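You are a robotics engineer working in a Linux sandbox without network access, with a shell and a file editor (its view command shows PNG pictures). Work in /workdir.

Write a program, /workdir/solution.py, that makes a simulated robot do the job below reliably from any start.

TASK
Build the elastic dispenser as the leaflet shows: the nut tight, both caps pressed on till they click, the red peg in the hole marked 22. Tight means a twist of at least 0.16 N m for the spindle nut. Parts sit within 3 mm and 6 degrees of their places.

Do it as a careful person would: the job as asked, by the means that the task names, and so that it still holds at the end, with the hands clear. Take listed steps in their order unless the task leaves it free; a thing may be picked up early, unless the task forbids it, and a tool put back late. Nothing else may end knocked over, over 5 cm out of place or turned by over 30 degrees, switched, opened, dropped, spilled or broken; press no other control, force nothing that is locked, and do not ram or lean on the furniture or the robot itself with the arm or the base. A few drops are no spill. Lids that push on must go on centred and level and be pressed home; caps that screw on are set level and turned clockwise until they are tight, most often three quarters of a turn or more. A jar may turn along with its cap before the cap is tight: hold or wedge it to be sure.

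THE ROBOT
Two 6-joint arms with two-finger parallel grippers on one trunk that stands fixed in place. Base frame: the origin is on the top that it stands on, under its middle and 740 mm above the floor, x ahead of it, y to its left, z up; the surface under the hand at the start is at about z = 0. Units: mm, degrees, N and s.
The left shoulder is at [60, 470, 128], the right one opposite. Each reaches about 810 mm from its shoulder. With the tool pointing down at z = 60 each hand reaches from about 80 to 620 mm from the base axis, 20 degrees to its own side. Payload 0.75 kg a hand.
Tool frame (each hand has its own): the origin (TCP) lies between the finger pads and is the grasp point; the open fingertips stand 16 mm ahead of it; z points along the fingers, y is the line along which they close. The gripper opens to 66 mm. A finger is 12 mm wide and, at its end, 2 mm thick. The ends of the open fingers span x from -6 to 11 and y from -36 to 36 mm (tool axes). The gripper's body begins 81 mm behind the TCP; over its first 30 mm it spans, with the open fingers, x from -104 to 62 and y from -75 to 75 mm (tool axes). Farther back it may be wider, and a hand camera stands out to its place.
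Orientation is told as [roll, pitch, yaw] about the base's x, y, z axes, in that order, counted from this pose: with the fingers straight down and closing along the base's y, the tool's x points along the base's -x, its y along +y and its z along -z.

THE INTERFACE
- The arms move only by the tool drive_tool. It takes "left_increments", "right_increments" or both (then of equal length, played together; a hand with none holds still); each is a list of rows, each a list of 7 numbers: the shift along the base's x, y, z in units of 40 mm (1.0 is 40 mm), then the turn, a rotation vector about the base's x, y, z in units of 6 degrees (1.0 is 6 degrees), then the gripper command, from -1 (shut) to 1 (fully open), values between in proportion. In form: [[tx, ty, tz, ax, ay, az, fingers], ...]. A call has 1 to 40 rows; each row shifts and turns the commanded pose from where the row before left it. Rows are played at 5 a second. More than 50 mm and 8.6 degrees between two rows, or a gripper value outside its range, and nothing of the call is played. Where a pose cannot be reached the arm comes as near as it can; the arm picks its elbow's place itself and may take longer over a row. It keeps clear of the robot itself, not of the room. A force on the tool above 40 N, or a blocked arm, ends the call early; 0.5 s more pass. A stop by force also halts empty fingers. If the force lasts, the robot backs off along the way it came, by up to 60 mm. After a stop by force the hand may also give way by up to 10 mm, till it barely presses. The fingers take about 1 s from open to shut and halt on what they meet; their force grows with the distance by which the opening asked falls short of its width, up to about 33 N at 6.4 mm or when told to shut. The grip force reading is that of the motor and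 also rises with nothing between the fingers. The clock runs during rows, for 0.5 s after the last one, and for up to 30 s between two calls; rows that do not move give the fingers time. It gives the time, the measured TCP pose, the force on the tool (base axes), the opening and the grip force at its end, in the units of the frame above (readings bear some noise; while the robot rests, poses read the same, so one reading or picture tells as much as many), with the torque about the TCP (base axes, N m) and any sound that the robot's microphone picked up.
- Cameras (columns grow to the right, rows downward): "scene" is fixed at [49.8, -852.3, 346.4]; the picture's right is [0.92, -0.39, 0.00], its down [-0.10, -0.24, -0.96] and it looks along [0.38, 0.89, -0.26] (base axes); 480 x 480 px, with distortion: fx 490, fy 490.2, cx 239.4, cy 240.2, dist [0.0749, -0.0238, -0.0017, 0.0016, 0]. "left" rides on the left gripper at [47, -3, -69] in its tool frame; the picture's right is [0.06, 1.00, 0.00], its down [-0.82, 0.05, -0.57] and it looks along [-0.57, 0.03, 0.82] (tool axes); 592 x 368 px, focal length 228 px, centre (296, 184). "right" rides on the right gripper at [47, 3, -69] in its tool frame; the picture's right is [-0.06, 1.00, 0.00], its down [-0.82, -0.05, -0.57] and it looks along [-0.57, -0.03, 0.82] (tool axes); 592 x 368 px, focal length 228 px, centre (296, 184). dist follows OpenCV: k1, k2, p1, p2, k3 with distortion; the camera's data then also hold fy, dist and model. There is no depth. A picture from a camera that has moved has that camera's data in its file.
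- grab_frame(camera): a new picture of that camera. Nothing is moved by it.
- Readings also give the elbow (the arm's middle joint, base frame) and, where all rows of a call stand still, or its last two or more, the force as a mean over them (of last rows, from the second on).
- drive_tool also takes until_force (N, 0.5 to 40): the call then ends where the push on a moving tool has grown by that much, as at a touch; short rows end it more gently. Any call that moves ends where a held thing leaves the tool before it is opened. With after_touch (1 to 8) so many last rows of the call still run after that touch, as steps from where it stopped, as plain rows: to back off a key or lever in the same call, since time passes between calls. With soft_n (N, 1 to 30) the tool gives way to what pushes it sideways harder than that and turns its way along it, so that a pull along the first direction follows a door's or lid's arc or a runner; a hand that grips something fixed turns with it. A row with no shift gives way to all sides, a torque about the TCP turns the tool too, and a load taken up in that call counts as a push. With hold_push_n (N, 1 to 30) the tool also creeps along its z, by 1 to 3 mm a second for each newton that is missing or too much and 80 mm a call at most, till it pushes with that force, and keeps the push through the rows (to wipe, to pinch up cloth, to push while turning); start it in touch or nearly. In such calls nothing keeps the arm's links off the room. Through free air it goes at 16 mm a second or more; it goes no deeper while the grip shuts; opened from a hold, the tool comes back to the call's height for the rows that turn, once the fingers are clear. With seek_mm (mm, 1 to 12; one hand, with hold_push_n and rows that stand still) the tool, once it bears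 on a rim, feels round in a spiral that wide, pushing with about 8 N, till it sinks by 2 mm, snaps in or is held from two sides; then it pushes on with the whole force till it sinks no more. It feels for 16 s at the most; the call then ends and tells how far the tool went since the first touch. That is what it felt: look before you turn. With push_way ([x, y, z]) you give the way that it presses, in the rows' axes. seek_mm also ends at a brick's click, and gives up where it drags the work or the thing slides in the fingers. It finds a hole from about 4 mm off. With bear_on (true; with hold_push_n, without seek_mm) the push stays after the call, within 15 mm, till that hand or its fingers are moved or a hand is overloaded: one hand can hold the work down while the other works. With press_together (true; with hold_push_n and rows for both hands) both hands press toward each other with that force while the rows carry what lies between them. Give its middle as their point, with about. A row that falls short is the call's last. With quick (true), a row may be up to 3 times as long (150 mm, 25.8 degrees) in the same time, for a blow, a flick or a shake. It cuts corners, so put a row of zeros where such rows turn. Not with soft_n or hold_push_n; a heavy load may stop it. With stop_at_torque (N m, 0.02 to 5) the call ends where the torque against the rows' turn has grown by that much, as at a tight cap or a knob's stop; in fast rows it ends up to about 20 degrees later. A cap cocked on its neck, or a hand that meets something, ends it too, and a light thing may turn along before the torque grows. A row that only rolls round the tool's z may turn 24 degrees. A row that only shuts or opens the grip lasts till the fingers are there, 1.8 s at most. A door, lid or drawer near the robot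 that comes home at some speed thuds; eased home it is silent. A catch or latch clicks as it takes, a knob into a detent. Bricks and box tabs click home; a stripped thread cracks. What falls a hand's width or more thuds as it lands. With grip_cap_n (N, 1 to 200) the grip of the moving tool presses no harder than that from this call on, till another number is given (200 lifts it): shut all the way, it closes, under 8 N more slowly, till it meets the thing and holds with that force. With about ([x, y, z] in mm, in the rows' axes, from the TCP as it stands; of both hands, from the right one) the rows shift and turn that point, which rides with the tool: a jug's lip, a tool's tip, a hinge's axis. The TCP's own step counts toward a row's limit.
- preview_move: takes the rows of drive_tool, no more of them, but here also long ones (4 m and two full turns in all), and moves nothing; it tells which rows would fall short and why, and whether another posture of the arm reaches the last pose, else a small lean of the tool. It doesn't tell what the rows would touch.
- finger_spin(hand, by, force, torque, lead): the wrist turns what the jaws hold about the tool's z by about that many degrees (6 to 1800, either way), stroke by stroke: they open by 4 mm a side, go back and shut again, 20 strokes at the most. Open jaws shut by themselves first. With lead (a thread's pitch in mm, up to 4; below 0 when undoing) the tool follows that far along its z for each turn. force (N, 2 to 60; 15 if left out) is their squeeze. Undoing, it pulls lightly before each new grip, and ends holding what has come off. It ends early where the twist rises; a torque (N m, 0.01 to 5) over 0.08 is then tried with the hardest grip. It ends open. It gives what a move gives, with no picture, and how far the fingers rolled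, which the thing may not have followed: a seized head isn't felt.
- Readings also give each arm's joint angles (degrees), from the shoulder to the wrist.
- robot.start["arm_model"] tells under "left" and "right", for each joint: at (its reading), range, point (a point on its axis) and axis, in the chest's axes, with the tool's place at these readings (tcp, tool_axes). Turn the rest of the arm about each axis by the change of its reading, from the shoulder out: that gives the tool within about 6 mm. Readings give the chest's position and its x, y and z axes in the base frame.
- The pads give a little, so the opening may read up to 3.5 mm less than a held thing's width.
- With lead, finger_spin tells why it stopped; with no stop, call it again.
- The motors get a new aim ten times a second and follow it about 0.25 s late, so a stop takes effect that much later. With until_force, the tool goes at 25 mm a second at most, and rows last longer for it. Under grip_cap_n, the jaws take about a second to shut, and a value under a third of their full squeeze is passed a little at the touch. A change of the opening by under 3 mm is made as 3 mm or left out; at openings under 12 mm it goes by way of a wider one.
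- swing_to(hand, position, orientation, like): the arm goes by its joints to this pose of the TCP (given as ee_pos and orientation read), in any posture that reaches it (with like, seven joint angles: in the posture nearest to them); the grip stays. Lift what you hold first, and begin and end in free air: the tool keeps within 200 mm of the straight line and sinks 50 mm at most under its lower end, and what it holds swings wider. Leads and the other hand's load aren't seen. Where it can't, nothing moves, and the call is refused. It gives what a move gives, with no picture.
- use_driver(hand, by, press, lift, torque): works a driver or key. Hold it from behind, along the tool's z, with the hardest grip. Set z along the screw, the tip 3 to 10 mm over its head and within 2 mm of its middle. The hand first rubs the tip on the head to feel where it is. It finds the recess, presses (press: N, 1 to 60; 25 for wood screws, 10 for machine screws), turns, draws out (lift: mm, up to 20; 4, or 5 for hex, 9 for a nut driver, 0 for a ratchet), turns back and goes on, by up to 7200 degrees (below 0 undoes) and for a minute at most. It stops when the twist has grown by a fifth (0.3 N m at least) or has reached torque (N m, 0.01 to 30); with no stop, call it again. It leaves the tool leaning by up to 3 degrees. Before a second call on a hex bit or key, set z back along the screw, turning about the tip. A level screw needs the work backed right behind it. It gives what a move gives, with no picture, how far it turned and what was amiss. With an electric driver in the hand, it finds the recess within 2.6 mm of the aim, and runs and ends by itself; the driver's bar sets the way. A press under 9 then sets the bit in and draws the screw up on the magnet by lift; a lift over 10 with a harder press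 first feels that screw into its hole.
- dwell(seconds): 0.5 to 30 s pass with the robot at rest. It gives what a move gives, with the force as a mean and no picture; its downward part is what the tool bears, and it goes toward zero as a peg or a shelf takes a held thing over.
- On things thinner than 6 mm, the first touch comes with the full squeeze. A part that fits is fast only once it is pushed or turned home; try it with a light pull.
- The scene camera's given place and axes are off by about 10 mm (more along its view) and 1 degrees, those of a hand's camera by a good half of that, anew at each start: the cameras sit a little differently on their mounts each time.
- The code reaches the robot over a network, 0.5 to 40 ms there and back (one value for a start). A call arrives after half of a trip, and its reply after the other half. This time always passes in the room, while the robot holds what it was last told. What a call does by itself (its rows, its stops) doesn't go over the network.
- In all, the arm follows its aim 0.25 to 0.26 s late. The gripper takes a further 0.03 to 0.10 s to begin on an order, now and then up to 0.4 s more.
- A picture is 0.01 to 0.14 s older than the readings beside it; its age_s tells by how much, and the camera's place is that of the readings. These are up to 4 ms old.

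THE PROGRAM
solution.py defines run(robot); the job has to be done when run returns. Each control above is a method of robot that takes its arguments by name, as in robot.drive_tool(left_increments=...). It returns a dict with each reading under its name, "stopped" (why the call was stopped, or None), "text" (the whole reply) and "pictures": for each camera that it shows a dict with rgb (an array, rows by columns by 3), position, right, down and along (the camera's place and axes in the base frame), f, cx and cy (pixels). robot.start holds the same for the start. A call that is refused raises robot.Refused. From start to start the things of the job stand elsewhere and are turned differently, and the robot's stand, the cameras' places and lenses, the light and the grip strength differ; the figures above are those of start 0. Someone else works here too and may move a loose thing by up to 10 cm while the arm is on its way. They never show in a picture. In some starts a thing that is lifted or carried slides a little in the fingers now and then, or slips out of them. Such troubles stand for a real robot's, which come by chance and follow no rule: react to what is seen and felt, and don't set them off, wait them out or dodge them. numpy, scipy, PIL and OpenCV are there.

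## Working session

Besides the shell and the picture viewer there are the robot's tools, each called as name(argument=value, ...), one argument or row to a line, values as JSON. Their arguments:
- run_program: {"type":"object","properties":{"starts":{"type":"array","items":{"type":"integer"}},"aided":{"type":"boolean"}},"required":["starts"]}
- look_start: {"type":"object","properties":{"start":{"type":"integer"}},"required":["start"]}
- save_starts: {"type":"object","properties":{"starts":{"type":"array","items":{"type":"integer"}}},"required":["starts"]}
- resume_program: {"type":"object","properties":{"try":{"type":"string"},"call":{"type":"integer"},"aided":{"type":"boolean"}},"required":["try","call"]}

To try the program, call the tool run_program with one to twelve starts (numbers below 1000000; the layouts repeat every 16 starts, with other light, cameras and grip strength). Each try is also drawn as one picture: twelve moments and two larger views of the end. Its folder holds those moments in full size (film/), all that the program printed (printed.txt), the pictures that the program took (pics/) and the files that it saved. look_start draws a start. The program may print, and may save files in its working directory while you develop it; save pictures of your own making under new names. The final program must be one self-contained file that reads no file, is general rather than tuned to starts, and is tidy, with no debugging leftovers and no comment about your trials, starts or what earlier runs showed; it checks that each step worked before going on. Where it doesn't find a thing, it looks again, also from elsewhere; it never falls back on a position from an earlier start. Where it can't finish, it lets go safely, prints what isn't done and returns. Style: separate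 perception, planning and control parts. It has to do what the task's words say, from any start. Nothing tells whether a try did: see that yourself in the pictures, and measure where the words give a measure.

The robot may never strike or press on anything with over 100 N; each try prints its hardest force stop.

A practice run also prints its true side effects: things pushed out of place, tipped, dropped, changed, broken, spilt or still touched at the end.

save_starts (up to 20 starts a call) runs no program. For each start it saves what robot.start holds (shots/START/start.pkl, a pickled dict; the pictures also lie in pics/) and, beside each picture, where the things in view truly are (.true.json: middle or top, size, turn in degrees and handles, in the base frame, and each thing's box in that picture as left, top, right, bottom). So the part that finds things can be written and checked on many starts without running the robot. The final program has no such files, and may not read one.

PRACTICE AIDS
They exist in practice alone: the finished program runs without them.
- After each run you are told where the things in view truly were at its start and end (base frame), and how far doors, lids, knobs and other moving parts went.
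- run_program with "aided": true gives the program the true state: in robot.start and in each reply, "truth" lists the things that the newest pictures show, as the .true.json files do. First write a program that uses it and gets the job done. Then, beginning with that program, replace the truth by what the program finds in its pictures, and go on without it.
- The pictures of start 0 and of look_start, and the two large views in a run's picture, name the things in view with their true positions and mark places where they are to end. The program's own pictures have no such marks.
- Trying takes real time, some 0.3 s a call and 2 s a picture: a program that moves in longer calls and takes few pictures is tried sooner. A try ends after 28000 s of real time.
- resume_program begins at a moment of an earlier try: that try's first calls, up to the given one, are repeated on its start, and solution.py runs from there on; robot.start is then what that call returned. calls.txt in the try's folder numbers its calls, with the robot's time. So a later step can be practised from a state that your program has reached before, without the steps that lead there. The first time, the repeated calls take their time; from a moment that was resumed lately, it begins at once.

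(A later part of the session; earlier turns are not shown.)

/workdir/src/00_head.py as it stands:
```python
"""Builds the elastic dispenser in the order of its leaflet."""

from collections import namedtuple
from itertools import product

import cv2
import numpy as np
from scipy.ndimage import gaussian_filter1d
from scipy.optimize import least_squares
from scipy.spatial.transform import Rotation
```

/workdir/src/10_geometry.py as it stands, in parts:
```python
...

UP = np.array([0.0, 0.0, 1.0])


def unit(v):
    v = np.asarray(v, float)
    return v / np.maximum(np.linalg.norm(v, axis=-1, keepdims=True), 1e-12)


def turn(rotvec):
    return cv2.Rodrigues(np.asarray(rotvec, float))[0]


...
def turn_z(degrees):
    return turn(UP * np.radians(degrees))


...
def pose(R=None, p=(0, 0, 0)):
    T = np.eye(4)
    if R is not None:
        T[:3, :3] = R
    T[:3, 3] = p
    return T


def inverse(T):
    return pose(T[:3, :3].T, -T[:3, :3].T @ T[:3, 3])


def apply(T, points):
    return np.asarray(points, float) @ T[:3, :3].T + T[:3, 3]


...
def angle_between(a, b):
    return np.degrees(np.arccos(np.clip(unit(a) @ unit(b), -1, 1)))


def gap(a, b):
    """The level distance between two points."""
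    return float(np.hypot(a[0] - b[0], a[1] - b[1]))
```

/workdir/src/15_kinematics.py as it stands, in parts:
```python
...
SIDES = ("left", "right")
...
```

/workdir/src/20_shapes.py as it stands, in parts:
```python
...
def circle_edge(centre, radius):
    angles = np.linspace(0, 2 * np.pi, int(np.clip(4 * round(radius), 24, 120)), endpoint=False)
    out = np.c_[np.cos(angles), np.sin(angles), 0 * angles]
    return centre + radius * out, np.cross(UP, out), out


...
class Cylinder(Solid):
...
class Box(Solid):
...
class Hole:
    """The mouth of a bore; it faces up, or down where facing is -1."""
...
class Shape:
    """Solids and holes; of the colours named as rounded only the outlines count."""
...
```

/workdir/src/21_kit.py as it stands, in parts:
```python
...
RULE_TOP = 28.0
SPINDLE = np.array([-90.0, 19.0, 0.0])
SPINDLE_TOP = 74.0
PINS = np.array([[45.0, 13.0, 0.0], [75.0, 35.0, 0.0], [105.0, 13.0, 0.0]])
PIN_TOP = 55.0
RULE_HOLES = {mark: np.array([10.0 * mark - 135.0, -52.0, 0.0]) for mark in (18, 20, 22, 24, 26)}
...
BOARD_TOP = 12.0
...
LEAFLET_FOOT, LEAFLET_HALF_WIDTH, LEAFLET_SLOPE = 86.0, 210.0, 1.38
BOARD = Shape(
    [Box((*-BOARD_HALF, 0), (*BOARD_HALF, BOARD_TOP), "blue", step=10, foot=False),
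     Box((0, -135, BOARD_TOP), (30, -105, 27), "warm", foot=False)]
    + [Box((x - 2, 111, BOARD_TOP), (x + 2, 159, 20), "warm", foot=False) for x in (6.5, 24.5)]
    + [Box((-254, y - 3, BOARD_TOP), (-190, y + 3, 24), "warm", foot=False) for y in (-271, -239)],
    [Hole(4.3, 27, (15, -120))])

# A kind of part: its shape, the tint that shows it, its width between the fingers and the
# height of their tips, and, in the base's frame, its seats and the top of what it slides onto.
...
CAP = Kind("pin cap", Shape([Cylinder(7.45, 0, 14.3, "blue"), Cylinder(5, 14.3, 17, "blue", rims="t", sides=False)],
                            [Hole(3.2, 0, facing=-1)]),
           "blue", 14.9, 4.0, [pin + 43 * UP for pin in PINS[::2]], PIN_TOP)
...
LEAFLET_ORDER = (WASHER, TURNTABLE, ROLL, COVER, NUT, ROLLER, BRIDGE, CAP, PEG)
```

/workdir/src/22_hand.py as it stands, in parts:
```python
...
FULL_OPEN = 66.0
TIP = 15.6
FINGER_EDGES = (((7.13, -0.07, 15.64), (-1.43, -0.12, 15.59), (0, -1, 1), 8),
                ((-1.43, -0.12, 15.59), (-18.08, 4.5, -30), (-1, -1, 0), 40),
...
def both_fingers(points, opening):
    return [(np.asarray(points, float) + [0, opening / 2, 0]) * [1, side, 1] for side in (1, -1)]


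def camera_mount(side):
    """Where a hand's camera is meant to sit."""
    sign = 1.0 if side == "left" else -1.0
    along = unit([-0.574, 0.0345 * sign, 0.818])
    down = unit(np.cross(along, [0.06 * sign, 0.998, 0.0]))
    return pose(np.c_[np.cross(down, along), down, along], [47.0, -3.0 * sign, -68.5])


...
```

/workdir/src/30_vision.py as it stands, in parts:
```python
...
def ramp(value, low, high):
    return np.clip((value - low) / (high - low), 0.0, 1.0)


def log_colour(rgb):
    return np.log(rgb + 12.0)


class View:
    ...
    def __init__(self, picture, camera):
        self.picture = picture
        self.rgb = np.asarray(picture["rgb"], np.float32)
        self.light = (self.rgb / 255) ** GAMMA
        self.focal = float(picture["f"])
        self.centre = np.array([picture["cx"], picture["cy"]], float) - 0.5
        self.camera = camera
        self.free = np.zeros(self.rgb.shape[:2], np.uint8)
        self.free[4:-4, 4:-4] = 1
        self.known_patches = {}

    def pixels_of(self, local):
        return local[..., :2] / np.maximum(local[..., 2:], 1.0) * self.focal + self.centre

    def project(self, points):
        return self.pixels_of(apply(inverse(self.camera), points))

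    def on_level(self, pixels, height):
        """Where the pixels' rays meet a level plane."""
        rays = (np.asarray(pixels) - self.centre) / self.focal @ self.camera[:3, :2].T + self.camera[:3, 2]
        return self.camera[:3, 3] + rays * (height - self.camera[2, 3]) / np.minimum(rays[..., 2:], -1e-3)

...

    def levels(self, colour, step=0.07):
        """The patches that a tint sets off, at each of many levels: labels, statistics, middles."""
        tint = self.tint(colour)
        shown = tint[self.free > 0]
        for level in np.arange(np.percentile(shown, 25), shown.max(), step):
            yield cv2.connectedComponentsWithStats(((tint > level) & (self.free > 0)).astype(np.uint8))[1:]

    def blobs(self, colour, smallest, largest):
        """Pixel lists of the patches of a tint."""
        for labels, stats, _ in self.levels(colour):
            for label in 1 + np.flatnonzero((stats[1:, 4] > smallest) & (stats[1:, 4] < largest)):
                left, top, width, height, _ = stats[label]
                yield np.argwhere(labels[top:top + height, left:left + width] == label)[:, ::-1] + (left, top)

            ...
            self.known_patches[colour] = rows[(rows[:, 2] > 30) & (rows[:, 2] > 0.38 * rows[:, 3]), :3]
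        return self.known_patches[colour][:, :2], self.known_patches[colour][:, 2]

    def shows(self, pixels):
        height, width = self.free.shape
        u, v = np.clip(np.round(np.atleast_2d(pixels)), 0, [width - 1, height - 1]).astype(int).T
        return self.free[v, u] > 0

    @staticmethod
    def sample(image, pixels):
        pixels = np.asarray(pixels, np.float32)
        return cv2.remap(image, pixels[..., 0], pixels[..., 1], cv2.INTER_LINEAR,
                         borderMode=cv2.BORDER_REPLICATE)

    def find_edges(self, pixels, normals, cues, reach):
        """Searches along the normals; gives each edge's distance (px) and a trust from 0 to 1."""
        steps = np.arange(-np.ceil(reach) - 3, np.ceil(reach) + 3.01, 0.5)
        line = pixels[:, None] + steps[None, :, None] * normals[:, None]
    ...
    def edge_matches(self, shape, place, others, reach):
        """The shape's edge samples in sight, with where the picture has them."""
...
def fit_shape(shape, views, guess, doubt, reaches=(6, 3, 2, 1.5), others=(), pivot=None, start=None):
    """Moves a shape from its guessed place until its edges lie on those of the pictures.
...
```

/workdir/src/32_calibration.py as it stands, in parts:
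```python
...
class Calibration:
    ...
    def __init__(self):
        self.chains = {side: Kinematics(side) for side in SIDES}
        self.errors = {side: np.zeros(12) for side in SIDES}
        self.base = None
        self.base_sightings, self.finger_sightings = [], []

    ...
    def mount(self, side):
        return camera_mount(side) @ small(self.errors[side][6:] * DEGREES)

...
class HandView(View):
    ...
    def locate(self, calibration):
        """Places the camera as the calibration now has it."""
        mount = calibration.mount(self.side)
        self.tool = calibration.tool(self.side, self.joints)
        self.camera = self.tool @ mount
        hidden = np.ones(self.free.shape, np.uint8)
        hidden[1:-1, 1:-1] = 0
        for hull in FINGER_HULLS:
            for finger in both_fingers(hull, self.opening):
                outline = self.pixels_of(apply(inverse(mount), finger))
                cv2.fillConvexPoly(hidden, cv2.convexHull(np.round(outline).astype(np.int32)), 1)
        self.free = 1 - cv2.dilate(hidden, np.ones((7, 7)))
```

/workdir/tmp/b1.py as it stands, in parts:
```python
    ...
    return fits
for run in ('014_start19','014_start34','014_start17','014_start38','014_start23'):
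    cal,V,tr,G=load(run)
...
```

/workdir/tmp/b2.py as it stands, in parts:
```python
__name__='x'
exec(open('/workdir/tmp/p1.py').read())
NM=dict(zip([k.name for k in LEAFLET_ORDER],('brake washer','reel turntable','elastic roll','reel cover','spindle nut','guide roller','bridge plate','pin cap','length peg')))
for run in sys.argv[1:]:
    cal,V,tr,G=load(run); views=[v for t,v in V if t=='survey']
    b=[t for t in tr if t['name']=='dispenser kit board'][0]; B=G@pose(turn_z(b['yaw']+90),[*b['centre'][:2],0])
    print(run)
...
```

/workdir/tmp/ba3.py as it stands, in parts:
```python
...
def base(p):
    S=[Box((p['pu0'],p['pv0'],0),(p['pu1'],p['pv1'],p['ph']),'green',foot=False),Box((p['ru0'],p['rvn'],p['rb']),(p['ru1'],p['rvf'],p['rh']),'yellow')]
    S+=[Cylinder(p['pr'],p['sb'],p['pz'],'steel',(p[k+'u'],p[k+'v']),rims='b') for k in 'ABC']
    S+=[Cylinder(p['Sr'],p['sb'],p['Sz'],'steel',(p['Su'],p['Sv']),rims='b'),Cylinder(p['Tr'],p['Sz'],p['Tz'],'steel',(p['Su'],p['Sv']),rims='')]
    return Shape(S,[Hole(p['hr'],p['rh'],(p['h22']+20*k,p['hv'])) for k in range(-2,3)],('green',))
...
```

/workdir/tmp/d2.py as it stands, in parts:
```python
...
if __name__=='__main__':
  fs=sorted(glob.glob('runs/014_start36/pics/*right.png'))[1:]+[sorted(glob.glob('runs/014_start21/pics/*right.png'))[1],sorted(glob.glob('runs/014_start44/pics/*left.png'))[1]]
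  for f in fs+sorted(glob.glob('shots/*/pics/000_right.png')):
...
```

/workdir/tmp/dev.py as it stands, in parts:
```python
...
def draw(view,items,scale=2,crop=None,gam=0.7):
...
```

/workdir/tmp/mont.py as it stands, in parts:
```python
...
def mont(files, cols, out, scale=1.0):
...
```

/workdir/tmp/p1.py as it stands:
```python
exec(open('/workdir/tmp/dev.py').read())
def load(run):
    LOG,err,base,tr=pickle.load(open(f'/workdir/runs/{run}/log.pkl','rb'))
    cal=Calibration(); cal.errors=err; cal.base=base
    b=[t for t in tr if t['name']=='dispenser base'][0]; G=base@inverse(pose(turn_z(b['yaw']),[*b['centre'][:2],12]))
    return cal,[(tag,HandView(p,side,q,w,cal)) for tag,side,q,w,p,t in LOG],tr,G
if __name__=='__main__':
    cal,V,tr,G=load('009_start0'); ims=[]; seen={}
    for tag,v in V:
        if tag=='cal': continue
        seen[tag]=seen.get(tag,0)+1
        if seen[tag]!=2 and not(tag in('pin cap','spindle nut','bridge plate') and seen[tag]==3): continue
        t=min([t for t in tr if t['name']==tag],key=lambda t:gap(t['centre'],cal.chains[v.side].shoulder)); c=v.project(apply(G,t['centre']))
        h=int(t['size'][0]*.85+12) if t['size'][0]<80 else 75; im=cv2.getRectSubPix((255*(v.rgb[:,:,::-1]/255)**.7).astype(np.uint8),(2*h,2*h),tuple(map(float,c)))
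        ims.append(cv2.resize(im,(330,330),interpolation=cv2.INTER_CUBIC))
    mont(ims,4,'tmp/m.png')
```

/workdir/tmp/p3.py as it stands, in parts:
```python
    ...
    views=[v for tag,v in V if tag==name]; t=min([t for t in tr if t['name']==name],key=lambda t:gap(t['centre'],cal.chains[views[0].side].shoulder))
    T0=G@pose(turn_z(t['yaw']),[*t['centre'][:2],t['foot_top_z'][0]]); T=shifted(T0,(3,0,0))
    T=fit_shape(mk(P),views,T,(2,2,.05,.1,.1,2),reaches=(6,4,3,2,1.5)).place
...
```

```bash
cd /workdir; export OMP_NUM_THREADS=1 OPENBLAS_NUM_THREADS=1
cat > tmp/b3.py <<'E'
__name__='x'
exec(open('/workdir/tmp/p1.py').read())
NM=dict(zip([k.name for k in LEAFLET_ORDER],('brake washer','reel turntable','elastic roll','reel cover','spindle nut','guide roller','bridge plate','pin cap','length peg')))
def board_colour(views,board):
    pts=apply(board,[(x,y,BOARD_TOP) for x in range(-280,80,20) for y in range(-350,351,20) if abs(y)>180 or x>-20 or x<-240])
    o=[]
    for v in views:
        px=v.project(pts); ok=v.shows(px)&((pts-v.camera[:3,3])@v.camera[:3,2]>30)
        o.append(log_colour(v.sample(v.rgb,px[None])[0][ok]))
    return np.median(np.concatenate(o),0)
def inside(shape,place,view):
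    m=view.edge_matches(shape,place,(),1.5)
    rim=m.cues==shape.solids[0].colour
    px=view.project(apply(place,m.points[rim]))-2.5*m.normals[rim]
    return np.median(log_colour(view.sample(view.rgb,px[None])[0]),0)
R={}
for run in ('014_start19','014_start34','014_start17','014_start38','014_start23','014_start44'):
    cal,V,tr,G=load(run)
    b=[t for t in tr if t['name']=='dispenser kit board'][0]; B=G@pose(turn_z(b['yaw']+90),[*b['centre'][:2],0])
    grey={s:board_colour([v for t,v in V if t=='survey' and v.side==s],B) for s in SIDES}
    print(run,[np.exp(g)-12 for g in grey.values()])
    for kind in LEAFLET_ORDER:
        vs=[v for t,v in V if t==NM[kind.name]]
        for k in range(0,len(vs)-1,2):
            two=vs[k:k+2]
            if run=='014_start44' and two[0].side=='left': continue
            ts=[t for t in tr if t['name']==NM[kind.name]]
            t=min(ts,key=lambda t:np.linalg.norm(two[1].project(apply(G,t['centre']))-(296,118)))
            g=G@pose(turn_z(t['yaw']),[*t['centre'][:2],t['foot_top_z'][0]])
            f=fit_shape(kind.shape,two,g,(4,4,3,4,4,3),reaches=(8,5,3,2,1.5))
            for v in two:
                c=inside(kind.shape,f.place,v)-grey[v.side]
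                R.setdefault(kind.name,[]).append((c[0]-c[1],c[1]-c[2],c.mean(),f.support))
for k,r in R.items():
    r=np.array(r); print(k,len(r),'min',r.min(0),'med',np.median(r,0),'max',r.max(0))
E
python tmp/b3.py
```

```text
014_start19 [array([165.32, 174.61, 174.98], dtype=float32), array([166.44, 174.54, 172.83], dtype=float32)]
014_start34 [array([128.83, 141.73, 159.78], dtype=float32), array([157.82, 166.25, 170.6 ], dtype=float32)]
014_start17 [array([161.67, 183.16, 216.1 ], dtype=float32), array([179.69, 202.62, 226.24], dtype=float32)]
014_start38 [array([168.37, 177.74, 178.19], dtype=float32), array([166.91, 174.79, 175.82], dtype=float32)]
014_start23 [array([134.44, 142.02, 150.41], dtype=float32), array([171.12, 174.88, 178.14], dtype=float32)]
014_start44 [array([154.22, 158.91, 163.87], dtype=float32), array([155.87, 157.7 , 157.2 ], dtype=float32)]
brake washer 10 min [ 0.35  0.18 -0.77  0.85] med [ 0.41  0.23 -0.6   0.91] max [ 0.44  0.27 -0.39  0.94]
turntable 10 min [-0.01 -0.06 -0.78  0.84] med [ 0.03 -0.01 -0.61  0.9 ] max [ 0.09  0.03 -0.5   0.91]
elastic roll 10 min [-0.09 -0.35 -0.2   0.82] med [-0.07 -0.31 -0.13  0.86] max [-0.06 -0.26  0.08  0.87]
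reel cover 12 min [0.05 0.   0.2  0.31] med [0.06 0.01 0.27 0.89] max [0.09 0.1  0.39 0.95]
spindle nut 12 min [ 0.01 -0.06 -0.99  0.66] med [ 0.04 -0.05 -0.87  0.88] max [ 0.06 -0.01 -0.53  0.92]
guide roller 34 min [ 0.39  0.2  -1.    0.6 ] med [ 0.55  0.49 -0.43  0.75] max [ 0.63  0.92 -0.08  0.84]
bridge plate 12 min [ 0.02 -0.03 -0.16  0.78] med [0.06 0.   0.25 0.99] max [0.1  0.07 0.41 1.  ]
pin cap 24 min [-0.4  -0.58 -0.69  0.63] med [-0.32 -0.52 -0.5   0.92] max [-0.15 -0.23 -0.27  0.97]
red peg 10 min [ 0.57  0.01 -0.95  0.78] med [ 0.82  0.05 -0.69  0.82] max [ 1.02  0.09 -0.57  0.83]
```

```bash
cd /workdir; export OMP_NUM_THREADS=1 OPENBLAS_NUM_THREADS=1
cat > tmp/b4.py <<'E'
__name__='x'
exec(open('/workdir/tmp/p1.py').read())
ims=[]
for run in ('014_start17','014_start34','014_start19'):
    cal,V,tr,G=load(run)
    vs=[v for t,v in V if t=='pin cap']
    for k in range(0,len(vs)-1,2):
        two=vs[k:k+2]; ts=[t for t in tr if t['name']=='pin cap']
        t=min(ts,key=lambda t:np.linalg.norm(two[1].project(apply(G,t['centre']))-(296,118)))
        g=G@pose(None,[*t['centre'][:2],t['foot_top_z'][0]])
        fs=[fit_shape(CAP.shape,two,g@h,(4,4,3,4,4,3),reaches=(8,5,3,2,1.5),pivot=g@pose(p=(0,0,8))) for h in (np.eye(4),pose(turn([np.pi,0,0]),(0,0,17)))]
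        print(run,t['tilt'],t['foot_top_z'],[(round(f.support,2),f.count,f.place[2,3].round(1)) for f in fs])
        for v in two:
            c=v.project(apply(G,t['centre'])); ims.append(draw(v,[],5,(c[0]-24,c[1]-24,48,48)))
mont(ims,6,'tmp/m.png')
E
python tmp/b4.py
```

```text
014_start17 0 [12.0, 29.0] [(np.float64(0.9), 150, np.float64(13.9)), (np.float64(0.72), 119, np.float64(28.2))]
014_start17 180 [0.0, 17.0] [(np.float64(0.63), 105, np.float64(-0.5)), (np.float64(0.71), 119, np.float64(18.5))]
014_start34 0 [12.0, 29.0] [(np.float64(0.88), 146, np.float64(13.0)), (np.float64(0.71), 117, np.float64(27.4))]
014_start34 0 [0.0, 17.0] [(np.float64(0.9), 149, np.float64(1.3)), (np.float64(0.72), 118, np.float64(15.7))]
014_start19 0 [12.0, 29.0] [(np.float64(0.92), 151, np.float64(12.4)), (np.float64(0.72), 118, np.float64(26.7))]
014_start19 0 [12.0, 29.0] [(np.float64(0.95), 157, np.float64(11.4)), (np.float64(0.74), 122, np.float64(25.7))]
```

View /workdir/tmp/m.png

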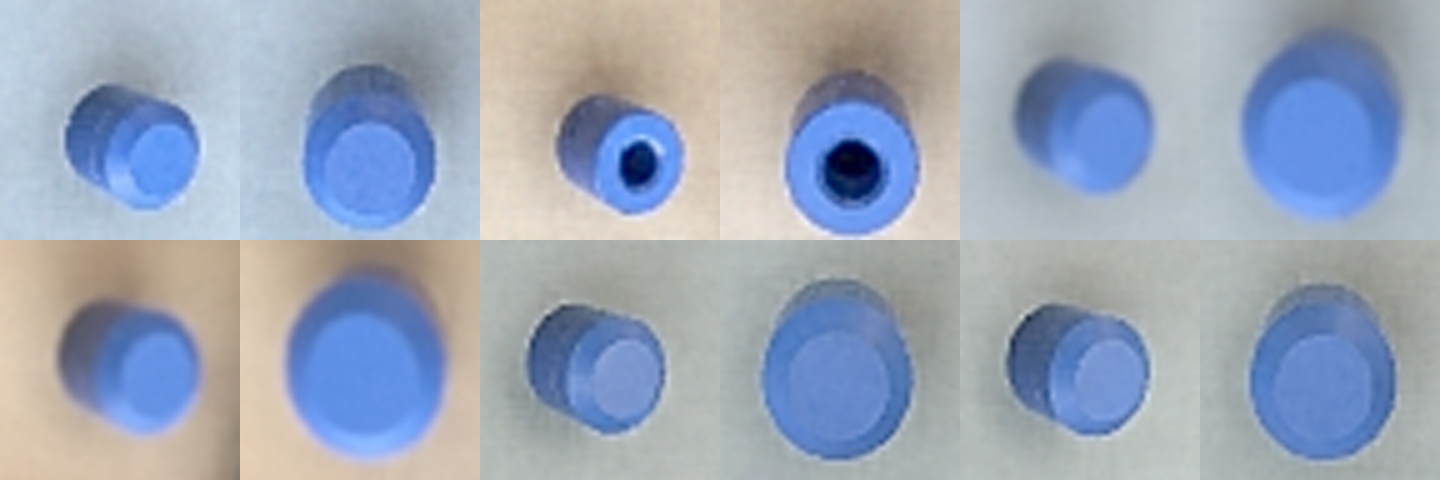

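```bash
cd /workdir; export OMP_NUM_THREADS=1 OPENBLAS_NUM_THREADS=1
python - <<'E'
s=open('src/21_kit.py').read()
s=s[:s.index('# A kind of part')]+'''# A kind of part: its shape; the tints that show it and its hue against the board's (logarithms
# of red to green and of green to blue); its width between the fingers and the height at which
# they take it; and, in the base's frame, its seats and the top of what it slides onto or into.
Kind = namedtuple("Kind", "name shape tints hue width grip seats entry")

WASHER = Kind(
    "brake washer", Shape([Cylinder(19, 0, 6, "warm")], [Hole(5.8, 6), Hole(5.8, 0, facing=-1)]),
    ("warm",), (0.41, 0.23), 38.0, 4.6, [SPINDLE + 14 * UP], SPINDLE_TOP)
TURNTABLE = Kind(
    "turntable", Shape([Cylinder(52, 0, 3, "dark", rims="t", sides=False), Cylinder(10.9, 3, 41, "dark")],
                       [Hole(5.9, 41)]),
    ("dark",), (0.03, -0.01), 21.8, 27.0, [SPINDLE + 20 * UP], SPINDLE_TOP)
ROLL = Kind(
    "elastic roll", Shape([Cylinder(47, 0, 13, "blue"), Cylinder(16.5, 13, 34, "warm")], [Hole(12, 34)]),
    ("blue",), (-0.07, -0.31), 33.0, 24.0, [SPINDLE + 23 * UP], SPINDLE_TOP)
COVER = Kind(
    "reel cover", Shape([Cylinder(52, 0, 3, "white", rims="t", sides=False), Cylinder(23.8, 3, 20, "white")],
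                        [Hole(18, 20)]),
    ("white",), (0.06, 0.01), 47.6, 13.0, [SPINDLE + 36 * UP], SPINDLE_TOP)
NUT = Kind(
    "spindle nut", Shape([Cylinder(20.6, 6, 16, "dark"), Cylinder(10, 0, 6, "dark", rims="", sides=False)],
                         [Hole(4.2, 16)]),
    ("dark",), (0.04, -0.05), 41.2, 10.5, [SPINDLE + 61.5 * UP], SPINDLE_TOP)
ROLLER = Kind(
    "guide roller", Shape([Cylinder(10.5, 0, 3, "warm", sides=False), Cylinder(8.9, 3, 21, "warm", rims=""),
                           Cylinder(10.5, 21, 24, "warm", sides=False)], [Hole(3.55, 24), Hole(3.55, 0, facing=-1)]),
    ("warm",), (0.55, 0.49), 21.0, 12.0, [pin + 14 * UP for pin in PINS], PIN_TOP)
BRIDGE_MIDDLE = np.array([75.0, 24.0, 0.0])
BRIDGE = Kind(
    "bridge plate", Shape([Box((-42.8, -22, 0), (42.8, 22, 5), "metal", step=2, foot=False)],
                          [Hole(3.6, 5, pin - BRIDGE_MIDDLE, dark=False) for pin in PINS]),
    ("white", "dark"), (0.06, 0.0), 44.0, 4.6, [BRIDGE_MIDDLE + 38 * UP], PIN_TOP)
CAP = Kind(
    "pin cap", Shape([Cylinder(7.45, 0, 14.3, "blue"), Cylinder(5, 14.3, 17, "blue", rims="t", sides=False)],
                     [Hole(3.4, 0, facing=-1)]),
    ("blue",), (-0.32, -0.52), 14.9, 9.0, [pin + 43 * UP for pin in PINS[::2]], PIN_TOP)
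PEG = Kind(
    "red peg", Shape([Cylinder(7, 12.2, 34.5, "red"), Cylinder(4, 0, 12.2, "red", rims="b"),
                      Cylinder(5.7, 34.5, 36, "red", rims="t", sides=False)]),
    ("red",), (0.82, 0.05), 14.0, 23.5, [RULE_HOLES[22] + 16 * UP], RULE_TOP)
LEAFLET_ORDER = (WASHER, TURNTABLE, ROLL, COVER, NUT, ROLLER, BRIDGE, CAP, PEG)
'''
open('src/21_kit.py','w').write(s)
s=open('src/22_hand.py').read()
s=s.replace('''TIP = 15.6
''','''GRIP_POINT = np.array([2.5, 0.0, 10.0])
''')
s=s.replace('''def camera_mount(side):''','''def hand_points(opening):
    """Points on the outside of fingers, camera and gripper; those far from the tips have room added."""
    sections = np.array([(15.7, -1.5, 8.5, 0, 2), (-20, -15.5, 16.6, 3, 18.5), (-36, -22, 20, 4, 26),
                         (-58, -31, 23, 5, 38), (-76, -33, 25, 0, 46)])
    finger = []
    for z in np.r_[15.7:0:-2, 0:-76:-5]:
        x0, x1, y0, y1 = (np.interp(-z, -sections[:, 0], column) for column in sections.T[1:])
        finger += list(product(np.linspace(x0, x1, 5), np.linspace(y0, y1, 3), [z]))
    camera = product(np.linspace(30, 67, 6), np.linspace(-26, 26, 7), (-54, -76))
    body = product(np.linspace(-108, 66, 18), np.linspace(-79, 79, 16), (-77,))
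    back = product((-108, -60, 0, 66), np.linspace(-79, 79, 7), (-115, -170))
    return np.concatenate(both_fingers(finger, opening) + [list(camera), list(body), list(back)])


def camera_mount(side):''')
open('src/22_hand.py','w').write(s)
E
cat > src/40_parts.py <<'E'
# ----------------------------------------------------------------------------
# Perception: the board and the parts
# ----------------------------------------------------------------------------

FLIP = turn([np.pi, 0, 0])
LEAST_SUPPORT = 0.52


class Part:
    """A part of the kit as it was last seen."""

    def __init__(self, kind, place, merit=0.0):
        self.kind, self.place, self.merit = kind, place, merit

    @property
    def middle(self):
        return apply(self.place, UP * self.kind.shape.height / 2)

    @property
    def lean(self):
        """Degrees from standing upright."""
        return angle_between(self.place[:3, 2], UP)


def find_board(views, base):
    guesses = [pose(p=(base[0, 3] + ahead, base[1, 3] + aside, 0)) for ahead in (115, 135, 155) for aside in (-15, 0, 15)]
    fits = [fit_shape(BOARD, views, guess, (15, 15, 0.01, 0.01, 0.01, 2), reaches=(16, 10, 6, 3, 2)) for guess in guesses]
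    fit = max(fits, key=lambda fit: fit.count)
    return fit.place if fit.support > 0.3 else None


def board_colour(views, board):
    """The logarithms of the board's colour in one camera's views."""
    points = apply(board, list(product(range(-280, 80, 20), range(-350, 351, 20), [BOARD_TOP])))
    points = points[np.abs(apply(inverse(board), points)[:, :2] - (-130, 0)).dot(np.diag([1 / 110, 1 / 180])).max(1) > 1]
    return np.median(np.concatenate([view.colours(points[view.sees(points)]) for view in views]), 0)


def within_work_area(board, points):
    local = apply(inverse(board), points)
    behind_leaflet = (local[..., 0] > LEAFLET_FOOT + 5) & (np.abs(local[..., 1]) < LEAFLET_HALF_WIDTH)
    return ~behind_leaflet & (local[..., 0] > -400) & (local[..., 0] < 200) & (np.abs(local[..., 1]) < 500)


def patch_places(view, kind):
    """Where parts would stand on the board that made the view's patches of their tint and size."""
    middles, areas = (np.concatenate(column) for column in zip(*map(view.patches, kind.tints)))
    body = kind.shape.solids[0].corners[:, 2]
    points = view.on_level(middles, BOARD_TOP + max(body.mean(), 0.4 * min(kind.shape.height, kind.shape.radius)))
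    rays = points - view.camera[:3, 3]
    distance, depth = np.linalg.norm(rays, axis=1), rays @ view.camera[:3, 2]
    steep = -rays[:, 2] / distance
    expected = kind.shape.top_area * steep + kind.shape.side_area * np.sqrt(1 - steep ** 2)
    ratio = areas / (expected * view.focal ** 2 * distance / depth ** 3)
    colours = log_colour(view.sample(view.rgb, middles[None] + [[[0, 0]], [[4, 0]], [[-4, 0]], [[0, 4]], [[0, -4]]]))
    coloured = (hue_error(kind, colours - view.grey).min(0) < 1.5) | (kind.shape.radius > 15)
    return points[(steep > 0.55) & (ratio > 0.45) & (ratio < 1.6 + (kind is PEG)) & coloured]


def heaps(points, radius):
    """The middles of the points' heaps, the fullest first."""
    while len(points):
        near = np.linalg.norm(points[:, None] - points, axis=2) < radius
        members = near[near.sum(1).argmax()]
        yield np.median(points[members], 0)
        points = points[~members]


def best_views(views, point, count):
    """The nearest of the views that show a point."""
    showing = [view for view in views if view.sees(point)[0]]
    return sorted(showing, key=lambda view: np.linalg.norm(point - view.camera[:3, 3]))[:count]


def hue_error(kind, colour):
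    """How far a colour, taken against the board's, is from a kind's; 1 is what light can explain."""
    hue, own = -np.diff(colour), np.array(kind.hue)
    strength = np.clip(hue @ own / (own @ own), 0.45, 1.5)
    return np.linalg.norm(hue - strength[..., None] * own, axis=-1) / (0.13 + 0.25 * np.linalg.norm(own))


def has_hue(kind, place, views, others=()):
    """Whether the pictures have the kind's colour just inside the outline of a part at this place."""
    colours = []
    for view in views:
        match = view.edge_matches(kind.shape, place, others, 1.5)
        if match is not None:
            rim = match.cues == kind.shape.solids[0].colour
            if rim.any():
                inside = view.project(apply(place, match.points[rim])) - 2.5 * match.normals[rim]
                colours.append(log_colour(view.sample(view.rgb, inside[None])[0]) - view.grey)
    return bool(colours) and hue_error(kind, np.median(np.concatenate(colours), 0)) < 1


def bore_evidence(shape, place, views):
    """From -1 to 1: whether the bores that face the cameras look dark."""
    signs = []
    for view, hole in product(views, shape.holes):
        centre = apply(place, hole.centre)
        if hole.dark and hole.facing * unit(view.camera[:3, 3] - centre) @ place[:3, 2] > 0.4:
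            inner, outer = (view.colours(apply(place, circle_edge(hole.centre, share * hole.radius)[0])).mean()
                            for share in (0.4, 1.5))
            signs.append(2 * ramp(outer - inner, 0.1, 0.4) - 1)
    return np.mean(signs) if signs else 0.0


def resting_turns(kind):
    """The ways in which a part can rest, each with the height of its middle."""
    half = kind.shape.height / 2
    if kind is BRIDGE:
        return [(turn_z(yaw), half) for yaw in range(0, 360, 30)]
    turns = [(np.eye(3), half)] + [(FLIP, half)] * (kind in (CAP, PEG))
    if kind in (ROLLER, CAP, PEG):
        turns += [(turn_z(yaw) @ turn([0, np.pi / 2, 0]), kind.shape.radius)
                  for yaw in range(0, 180 if kind is ROLLER else 360, 45)]
    return turns


def refit(part, views, doubt=(5, 5, 5, 4, 4, 8), reaches=(8, 5, 3, 2, 1.5), others=()):
    """The part fitted to the views from where it is thought to be; its merit is 0 where it is not there."""
    shape = part.kind.shape
    fit = fit_shape(shape, views, part.place, doubt, reaches, others, pivot=pose(p=part.middle))
    there = fit.support > LEAST_SUPPORT and fit.count > 25 and has_hue(part.kind, fit.place, views, others)
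    return Part(part.kind, fit.place, there * (fit.support + 0.15 * bore_evidence(shape, fit.place, views)))


def identify(kind, views, point, level, others=()):
    """The best fit of a kind of part that rests near a point, on about this level."""
    best = None
    for R, height in resting_turns(kind):
        guess = pose(R, np.r_[point[:2], level + height] - R[:, 2] * kind.shape.height / 2)
        part = refit(Part(kind, guess), views, (6, 6, 8, 4, 4, 20), others=others)
        best = part if best is None or part.merit > best.merit else best
        if best.merit > 0.84 and kind is not BRIDGE:
            break
    return best


def find_parts(kind, views, board, allowed, others=(), tries=8):
    """Parts of a kind in the views, the likeliest first; allowed tells which places may hold one."""
    points = np.concatenate([patch_places(view, kind) for view in views])
    points = points[within_work_area(board, points) & allowed(points)]
    found = []
    for point in islice(heaps(points, 5 + 0.3 * kind.shape.radius), tries):
        near = best_views(views, point, 3)
        if near and all(gap(point, part.middle) > 1.3 * kind.shape.radius for part in found if part.merit > 0.7):
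            found.append(identify(kind, near, point, BOARD_TOP + 8 * (kind is BRIDGE), others))
    return distinct(part for part in found if part.merit > 0 and -8 < part.middle[2] < 100)


def distinct(parts):
    """The parts by falling merit, without those that overlap a better one."""
    kept = []
    for part in sorted(parts, key=lambda part: -part.merit):
        if all(gap(part.middle, other.middle) > 1.2 * min(part.kind.shape.radius, other.kind.shape.radius)
               for other in kept):
            kept.append(part)
    return kept
E
python - <<'E'
s=open('/workdir/src/00_head.py').read()
s=s.replace('from itertools import product','from itertools import islice, product')
open('/workdir/src/00_head.py','w').write(s)
s=open('/workdir/src/30_vision.py').read()
s=s.replace('''    @staticmethod
    def sample(''','''    def sees(self, points):
        return self.shows(self.project(points)) & ((points - self.camera[:3, 3]) @ self.camera[:3, 2] > 30)

    def colours(self, points):
        return log_colour(self.sample(self.rgb, self.project(points)[None])[0]) if len(points) else np.zeros((0, 3))

    @staticmethod
    def sample(''')
open('/workdir/src/30_vision.py','w').write(s)
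s=open('/workdir/src/32_calibration.py').read()
s=s.replace('''        self.base = None
        self.base_sightings''','''        self.greys = {side: np.zeros(3) for side in SIDES}
        self.base = None
        self.base_sightings''')
s=s.replace('''        mount = calibration.mount(self.side)
''','''        mount, self.grey = calibration.mount(self.side), calibration.greys[self.side]
''')
open('/workdir/src/32_calibration.py','w').write(s)
E
cat > tmp/b2.py <<'E'
__name__='x'
exec(open('/workdir/tmp/p1.py').read())
NM=dict(zip([k.name for k in LEAFLET_ORDER],('brake washer','reel turntable','elastic roll','reel cover','spindle nut','guide roller','bridge plate','pin cap','length peg')))
for run in sys.argv[1:]:
    cal,V,tr,G=load(run); views=[v for t,v in V if t=='survey']
    b=[t for t in tr if t['name']=='dispenser kit board'][0]; B=G@pose(turn_z(b['yaw']+90),[*b['centre'][:2],0])
    for s in SIDES: cal.greys[s]=board_colour([v for v in views if v.side==s],B)
    for t,v in V: v.locate(cal)
    print(run)
    for kind in LEAFLET_ORDER:
        t0=time.time()
        true=[apply(G,t['centre']) for t in tr if t['name']==NM[kind.name]]
        F=find_parts(kind,views,B,lambda p:np.ones(len(p),bool))
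        print(' ',kind.name,len(true),round(time.time()-t0,1),' | '.join(f"d{min(gap(p.middle,t) for t in true):.0f} m{p.merit:.2f} z{p.place[2,3]:.0f} t{p.lean:.0f}" for p in F))
E
python tmp/b2.py 014_start19 014_start34 014_start17 & python tmp/b2.py 014_start38 014_start23 > tmp/o2; wait; cat tmp/o2
```

```text
014_start19
  brake washer 1 0.8 d0 m1.08 z19 t2 | d253 m0.70 z15 t2
  turntable 1 0.9 d0 m1.02 z9 t10
  elastic roll 1 0.9 d1 m1.07 z11 t0
  reel cover 1 1.0 d1 m1.05 z11 t0
  spindle nut 1 0.6 d1 m1.04 z-1 t2
  guide roller 3 1.8 d1 m1.07 z11 t2 | d1 m1.01 z11 t1 | d0 m0.96 z12 t1
  bridge plate 1 7.4 d1 m1.00 z24 t1 | d181 m0.54 z23 t2
  pin cap 2 4.8 d1 m0.98 z12 t1 | d1 m0.97 z12 t0
  red peg 1 7.3 d0 m0.87 z12 t0
014_start34
  brake washer 1 1.3 d3 m1.09 z21 t1
  turntable 1 1.5 d4 m1.07 z13 t0
  elastic roll 1 1.9 d5 m1.07 z12 t1
  reel cover 1 1.5 d0 m0.89 z12 t0
  spindle nut 1 0.8 d1 m1.02 z12 t3
  guide roller 3 4.0 d2 m0.88 z14 t2 | d2 m0.82 z14 t2
  bridge plate 1 10.6 
  pin cap 2 5.2 d1 m0.90 z1 t2 | d1 m0.87 z13 t0
  red peg 1 7.9 d1 m0.77 z13 t1
014_start17
  brake washer 1 0.9 d1 m1.13 z19 t2 | d113 m0.65 z27 t8
  turntable 1 1.1 d1 m0.92 z12 t1
  elastic roll 1 1.3 d1 m1.07 z11 t1
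  reel cover 1 1.2 d2 m0.83 z14 t0
  spindle nut 1 0.6 d1 m1.12 z14 t2 | d459 m0.69 z18 t3
  guide roller 3 2.7 d3 m0.89 z14 t1 | d4 m0.85 z12 t2 | d2 m0.75 z14 t2
  bridge plate 1 5.9 
  pin cap 2 4.9 d1 m0.84 z5 t1 | d1 m0.84 z15 t1 | d118 m0.63 z17 t90
  red peg 1 6.4 d1 m0.77 z14 t2 | d408 m0.58 z22 t97 | d208 m0.53 z27 t96
014_start38
  brake washer 1 0.9 d0 m1.08 z19 t2
  turntable 1 0.9 
  elastic roll 1 1.3 d1 m1.07 z12 t1
  reel cover 1 0.9 d4 m0.92 z10 t12
  spindle nut 1 0.6 d2 m1.08 z13 t1
  guide roller 3 1.1 d2 m0.95 z14 t1 | d2 m0.92 z14 t2 | d1 m0.82 z14 t1
  bridge plate 1 5.9 d187 m0.53 z14 t15
  pin cap 2 4.2 d3 m0.91 z14 t0 | d3 m0.91 z13 t0
  red peg 1 8.1 d4 m0.71 z14 t2 | d647 m0.56 z15 t92
014_start23
  brake washer 1 1.5 d2 m0.98 z20 t2 | d219 m0.68 z30 t8
  turntable 1 2.0 
  elastic roll 1 1.5 d1 m1.04 z12 t0
  reel cover 1 1.8 d6 m0.78 z10 t0
  spindle nut 1 0.7 d4 m0.83 z12 t8
  guide roller 3 3.1 d2 m0.95 z12 t2 | d2 m0.88 z12 t1 | d3 m0.81 z12 t2
  bridge plate 1 9.5 
  pin cap 2 6.8 d6 m0.76 z19 t90 | d4 m0.72 z14 t2 | d112 m0.66 z17 t89
  red peg 1 7.6 d5 m0.77 z14 t1
```

```bash
cd /workdir; export OMP_NUM_THREADS=1 OPENBLAS_NUM_THREADS=1
cat > tmp/b5.py <<'E'
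__name__='x'
exec(open('/workdir/tmp/p1.py').read())
NM=dict(zip([k.name for k in LEAFLET_ORDER],('brake washer','reel turntable','elastic roll','reel cover','spindle nut','guide roller','bridge plate','pin cap','length peg')))
ims=[]
for run,kind in (('014_start34',BRIDGE),('014_start17',BRIDGE),('014_start38',BRIDGE),('014_start23',BRIDGE),('014_start38',TURNTABLE),('014_start23',TURNTABLE)):
    cal,V,tr,G=load(run); views=[v for t,v in V if t=='survey']
    b=[t for t in tr if t['name']=='dispenser kit board'][0]; B=G@pose(turn_z(b['yaw']+90),[*b['centre'][:2],0])
    for s in SIDES: cal.greys[s]=board_colour([v for v in views if v.side==s],B)
    for t,v in V: v.locate(cal)
    t=[t for t in tr if t['name']==NM[kind.name]][0]; c=apply(G,t['centre']); g=G@pose(turn_z(t['yaw']),[*t['centre'][:2],t['foot_top_z'][0]])
    P=np.concatenate([patch_places(v,kind) for v in views]); P=P[within_work_area(B,P)]
    H=[round(gap(h,c)) for h in heaps(P,5+.3*kind.shape.radius)]
    vs=best_views(views,c,3); print(run,kind.name,c,H[:14],[round(refit(Part(kind,g),[v]).merit,2) for v in vs],round(refit(Part(kind,g),vs).merit,2))
    vs=(vs+vs+vs)[:3]
    for v in vs:
        q=v.project(c); ims.append(draw(v,[],1.5,(q[0]-80,q[1]-60,160,120)))
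mont(ims,6,'tmp/m.png')
E
python tmp/b5.py
```

```text
014_start34 bridge plate [ 253.47 -275.72   27.  ] [695, 197, 56, 561, 226, 286, 556, 457, 229, 298, 602, 693, 757, 351] [np.float64(1.0), np.float64(0.9)] 0.9
014_start17 bridge plate [ 262.37 -227.53   27.  ] [696, 338, 582, 222, 664, 710, 459, 296, 196, 539, 170, 578, 110, 235] [np.float64(0.99), np.float64(1.0), np.float64(1.0)] 0.99
014_start38 bridge plate [ 253.32 -220.23   27.  ] [693, 502, 500, 185, 460, 209, 659, 218, 709, 11, 374, 282, 123, 684] [np.float64(1.0), np.float64(1.0), np.float64(0.95)] 0.94
014_start23 bridge plate [ 271.53 -238.91   27.  ] [708, 481, 214, 509, 236, 458, 724, 188, 256, 351, 30, 165, 511, 103] [np.float64(0.9), np.float64(0.91), np.float64(0.97)] 0.75
014_start38 turntable [288.21 289.64  33.  ] [11, 200, 38, 21, 783, 762, 156, 235, 302, 768, 29, 327, 376, 354] [np.float64(1.07), np.float64(1.05), np.float64(0.97)] 1.01
014_start23 turntable [241.2 267.9  33. ] [16, 741, 224, 184, 219, 163, 451, 384, 686, 787, 198, 256, 391, 275] [np.float64(1.03), np.float64(1.02)] 0.98
```

View /workdir/tmp/m.png

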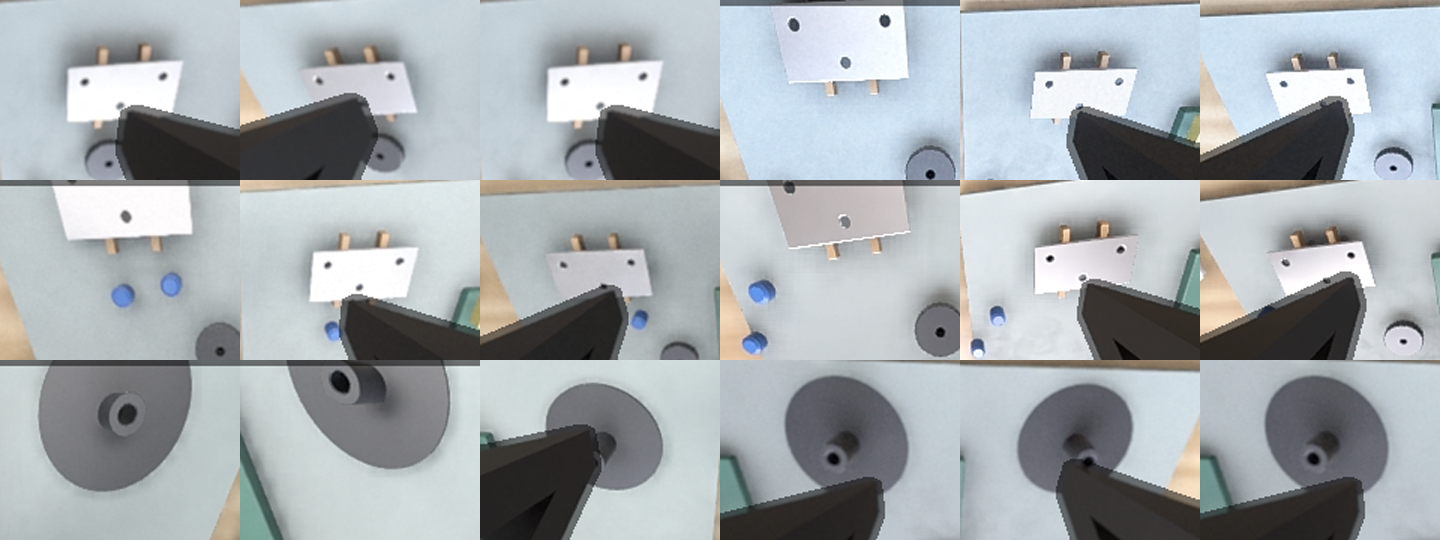

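```bash
cd /workdir; export OMP_NUM_THREADS=1 OPENBLAS_NUM_THREADS=1
python - <<'E'
s=open('src/30_vision.py').read()
a=s.index('    def levels('); b=s.index('    def shows(')
s=s[:a]+'''    def blobs(self, colour, smallest, largest, step=0.08):
        """Pixel lists of the patches that a tint sets off at any of many levels."""
        tint = self.tint(colour)
        shown = tint[self.free > 0]
        for level in np.arange(np.percentile(shown, 25), shown.max(), step):
            _, labels, stats, _ = cv2.connectedComponentsWithStats(((tint > level) & (self.free > 0)).astype(np.uint8))
            for label in 1 + np.flatnonzero((stats[1:, 4] > smallest) & (stats[1:, 4] < largest)):
                left, top, width, height, _ = stats[label]
                yield np.argwhere(labels[top:top + height, left:left + width] == label)[:, ::-1] + (left, top)

    def from_above(self, height):
        """The picture as a map of a level plane, and how much each cell of it is worth."""
        rays = GRID + np.float32(height * UP - self.camera[:3, 3])
        local = rays @ np.float32(self.camera[:3, :3])
        pixels, square = self.pixels_of(local), (rays * rays).sum(2)
        shown = cv2.erode(self.sample(self.free, pixels) * (local[..., 2] > 30), np.ones((3, 3)))
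        worth = shown * ramp(-rays[..., 2] / np.sqrt(square), 0.5, 0.75) * (9e4 / square) ** 2
        return log_colour(self.sample(self.rgb, pixels)), np.float32(worth)

'''+s[b:]
s=s.replace('''        self.known_patches = {}
''','')
open('src/30_vision.py','w').write(s)
s=open('src/10_geometry.py').read()
s=s.replace('''UP = np.array([0.0, 0.0, 1.0])
''','''UP = np.array([0.0, 0.0, 1.0])
# Maps of the table share these cells; rows run along x.
CELL = 2.0
GRID = np.float32(np.stack(np.meshgrid(np.arange(20, 780, CELL), np.arange(-660, 660, CELL), 0, indexing="ij"), -1))[:, :, 0]


def cell_of(points):
    index = np.round((points[..., :2] - GRID[0, 0, :2]) / CELL).astype(int)
    return tuple(np.moveaxis(np.clip(index, 0, np.array(GRID.shape[:2]) - 1), -1, 0))
''')
open('src/10_geometry.py','w').write(s)
s=open('src/21_kit.py').read()
import re
s=re.sub(r'    \("\w+",( "dark")?\), \(','    (',s)
s=s.replace('name shape tints hue','name shape hue').replace('''its shape; the tints that show it and its hue against the board's (logarithms
# of red to green and of green to blue); its width between the fingers and the height at which
# they take it; and,''','''its shape; its hue against the board's (logarithms of red to green and of
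# green to blue); its width between the fingers and the height at which they take it;
# and,''')
open('src/21_kit.py','w').write(s)
s=open('src/40_parts.py').read()
a=s.index('def patch_places('); b=s.index('def best_views(')
s=s[:a]+'''def blended(views, height, measure):
    """The mean over the views of a measure of their maps of one level."""
    total, weight = 0.0, 0.02
    for view in views:
        colours, worth = view.from_above(height)
        total, weight = total + worth * measure(colours - np.float32(view.grey)), weight + worth
    return total / weight


def edge_directions(colours):
    """Edges as complex numbers of twice their normal's angle, strong ones no larger than 1."""
    slope = cv2.Sobel(colours, -1, 0, 1) + 1j * cv2.Sobel(colours, -1, 1, 0)
    doubled = (slope * slope).sum(2)
    return doubled / (np.abs(doubled) + 0.6)


def likeness(kind, views, level):
    """A map of how much each place looks like a part on this level: by hue if small, else by outline."""
    if kind.shape.radius < 15:
        own = unit(kind.hue).astype(np.float32)
        tint = blended(views, level + 0.55 * kind.shape.height, lambda colours: np.maximum(
            -np.diff(colours) @ own - 1.2 * np.abs(np.diff(colours) @ (own[::-1] * np.float32([1, -1]))), 0))
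        return cv2.GaussianBlur(tint, (0, 0), 0.5 * kind.shape.radius / CELL) - cv2.GaussianBlur(tint, (0, 0), 16 / CELL)
    body = kind.shape.solids[0]
    top = body.corners[:, 2].max()
    edges = blended(views, level + top, edge_directions)
    points, _, out = (np.concatenate(column) for column in zip(*body.edges(1e3 * UP)))
    points, out = points[points[:, 2] > top - 0.1], out[points[:, 2] > top - 0.1]
    half, scores = int(kind.shape.radius / CELL) + 4, []
    for yaw in range(0, 180, 10 if kind is BRIDGE else 180):
        stencil = np.zeros((2 * half + 1, 2 * half + 1), complex)
        cells = np.round(points @ turn_z(yaw).T / CELL).astype(int)[:, :2] + half
        np.add.at(stencil, tuple(cells.T), (out @ turn_z(yaw).T @ (1, 1j, 0)) ** 2 / len(points))
        scores.append(sum(cv2.filter2D(np.float32(part(edges)), -1, cv2.GaussianBlur(part(stencil).copy(), (0, 0), 0.8))
                          for part in (np.real, np.imag)))
    return np.max(scores, 0)


def peaks(scores, radius):
    """The places of a map's peaks, from the highest down to a third of it."""
    least = max(scores.max() / 3, 0.04)
    while scores.max() > least:
        point = GRID[np.unravel_index(scores.argmax(), scores.shape)].astype(float)
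        yield point
        scores = scores * (np.linalg.norm(GRID - point, axis=2) > radius)


'''+s[b:]
a=s.index('def find_parts('); b=s.index('def distinct(')
s=s[:a]+'''def find_parts(kind, views, allowed, count, levels, others=()):
    """Up to count parts of a kind, the likeliest first; allowed maps the places that may hold one."""
    scores = np.array([likeness(kind, views, level) for level in levels])
    found = []
    for point in islice(peaks(scores.max(0) * allowed, 8 + 0.4 * kind.shape.radius), count + 5):
        level = levels[scores[(slice(None), *cell_of(point))].argmax()]
        near = best_views(views, point + (level + kind.shape.height / 2) * UP, 2)
        part = identify(kind, near, point, level, others) if near else None
        if part and part.merit > 0 and -8 < part.middle[2] < 100:
            found = distinct(found + [part])
        if sum(part.merit > 0.75 for part in found) >= count:
            break
    return found[:count]


'''+s[b:]
open('src/40_parts.py','w').write(s)
s=open('tmp/b2.py').read()
s=s.replace("find_parts(kind,views,B,lambda p:np.ones(len(p),bool))","find_parts(kind,views,within_work_area(B,GRID),len(kind.seats),(12,22) if kind in (WASHER,BRIDGE) else (12,0))")
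s=s.replace("print(' ',kind.name,len(true),round(time.time()-t0,1),","print(' ',kind.name[-6:],round(time.time()-t0,1),").replace("for p in F))","for p in F),end=';')").replace("print(run)","print('\\n'+run)")
open('tmp/b2.py','w').write(s)
E
python tmp/b2.py 014_start19 014_start34 014_start17 & python tmp/b2.py 014_start38 014_start23 > tmp/o2; wait; cat tmp/o2
```

```text
014_start19
  washer 2.5 d546 m0.78 z14 t3;  ntable 2.2 d0 m1.01 z9 t10;  c roll 2.4 d0 m1.07 z12 t0;   cover 1.8 d1 m1.10 z11 t0;  le nut 1.5 d1 m1.04 z-0 t2;  roller 1.2 d1 m1.06 z11 t2 | d0 m1.02 z12 t1 | d1 m1.00 z11 t1;   plate 7.1 d1 m1.00 z24 t1;  in cap 1.0 d1 m0.98 z12 t1 | d1 m0.95 z12 t0;  ed peg 0.9 d1 m0.89 z11 t1;
014_start34
  washer 1.4 d3 m1.09 z20 t1;  ntable 1.3 d4 m1.04 z14 t1;  c roll 1.4 d5 m1.04 z12 t1;   cover 1.6 d0 m0.91 z12 t0;  le nut 1.4 d1 m1.04 z12 t3;  roller 1.1 d0 m1.04 z14 t1 | d1 m0.96 z14 t1 | d2 m0.95 z14 t1;   plate 7.3 d0 m0.90 z24 t1;  in cap 1.3 d1 m0.90 z14 t0 | d1 m0.86 z2 t3;  ed peg 1.8 d0 m0.79 z13 t2;
014_start17
  washer 2.0 d0 m1.10 z20 t2;  ntable 1.8 d1 m0.85 z13 t1;  c roll 1.7 d1 m1.09 z11 t1;   cover 1.6 d3 m0.86 z14 t0;  le nut 1.8 d1 m1.13 z14 t2;  roller 3.8 d3 m0.98 z14 t2 | d3 m0.89 z15 t1 | d11 m0.54 z3 t5;   plate 7.6 d2 m1.00 z23 t0;  in cap 1.5 d1 m0.92 z15 t1 | d1 m0.92 z6 t1;  ed peg 4.5 d1 m0.75 z16 t3;
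014_start38
  washer 3.3 d0 m1.10 z19 t2;  ntable 1.9 d2 m1.04 z13 t0;  c roll 1.9 d1 m0.76 z12 t1;   cover 2.2 d5 m1.06 z8 t11;  le nut 1.9 d2 m1.08 z13 t2;  roller 1.4 d2 m0.96 z14 t1 | d3 m0.88 z15 t1 | d0 m0.77 z12 t1;   plate 6.8 d3 m1.00 z23 t0;  in cap 1.1 d3 m0.97 z14 t0 | d3 m0.89 z14 t1;  ed peg 1.3 d2 m0.81 z14 t2;
014_start23
  washer 1.4 d2 m0.96 z20 t2;  ntable 1.3 d0 m0.98 z12 t0;  c roll 1.4 d1 m1.01 z12 t1;   cover 1.4 d5 m0.77 z13 t3;  le nut 1.3 d7 m0.88 z10 t3;  roller 1.1 d2 m1.03 z12 t2 | d2 m1.00 z13 t1 | d2 m0.99 z12 t1;   plate 7.3 d4 m0.88 z22 t3;  in cap 3.3 d4 m0.76 z21 t91 | d7 m0.65 z13 t0;  ed peg 5.4 d5 m0.73 z12 t1;
```

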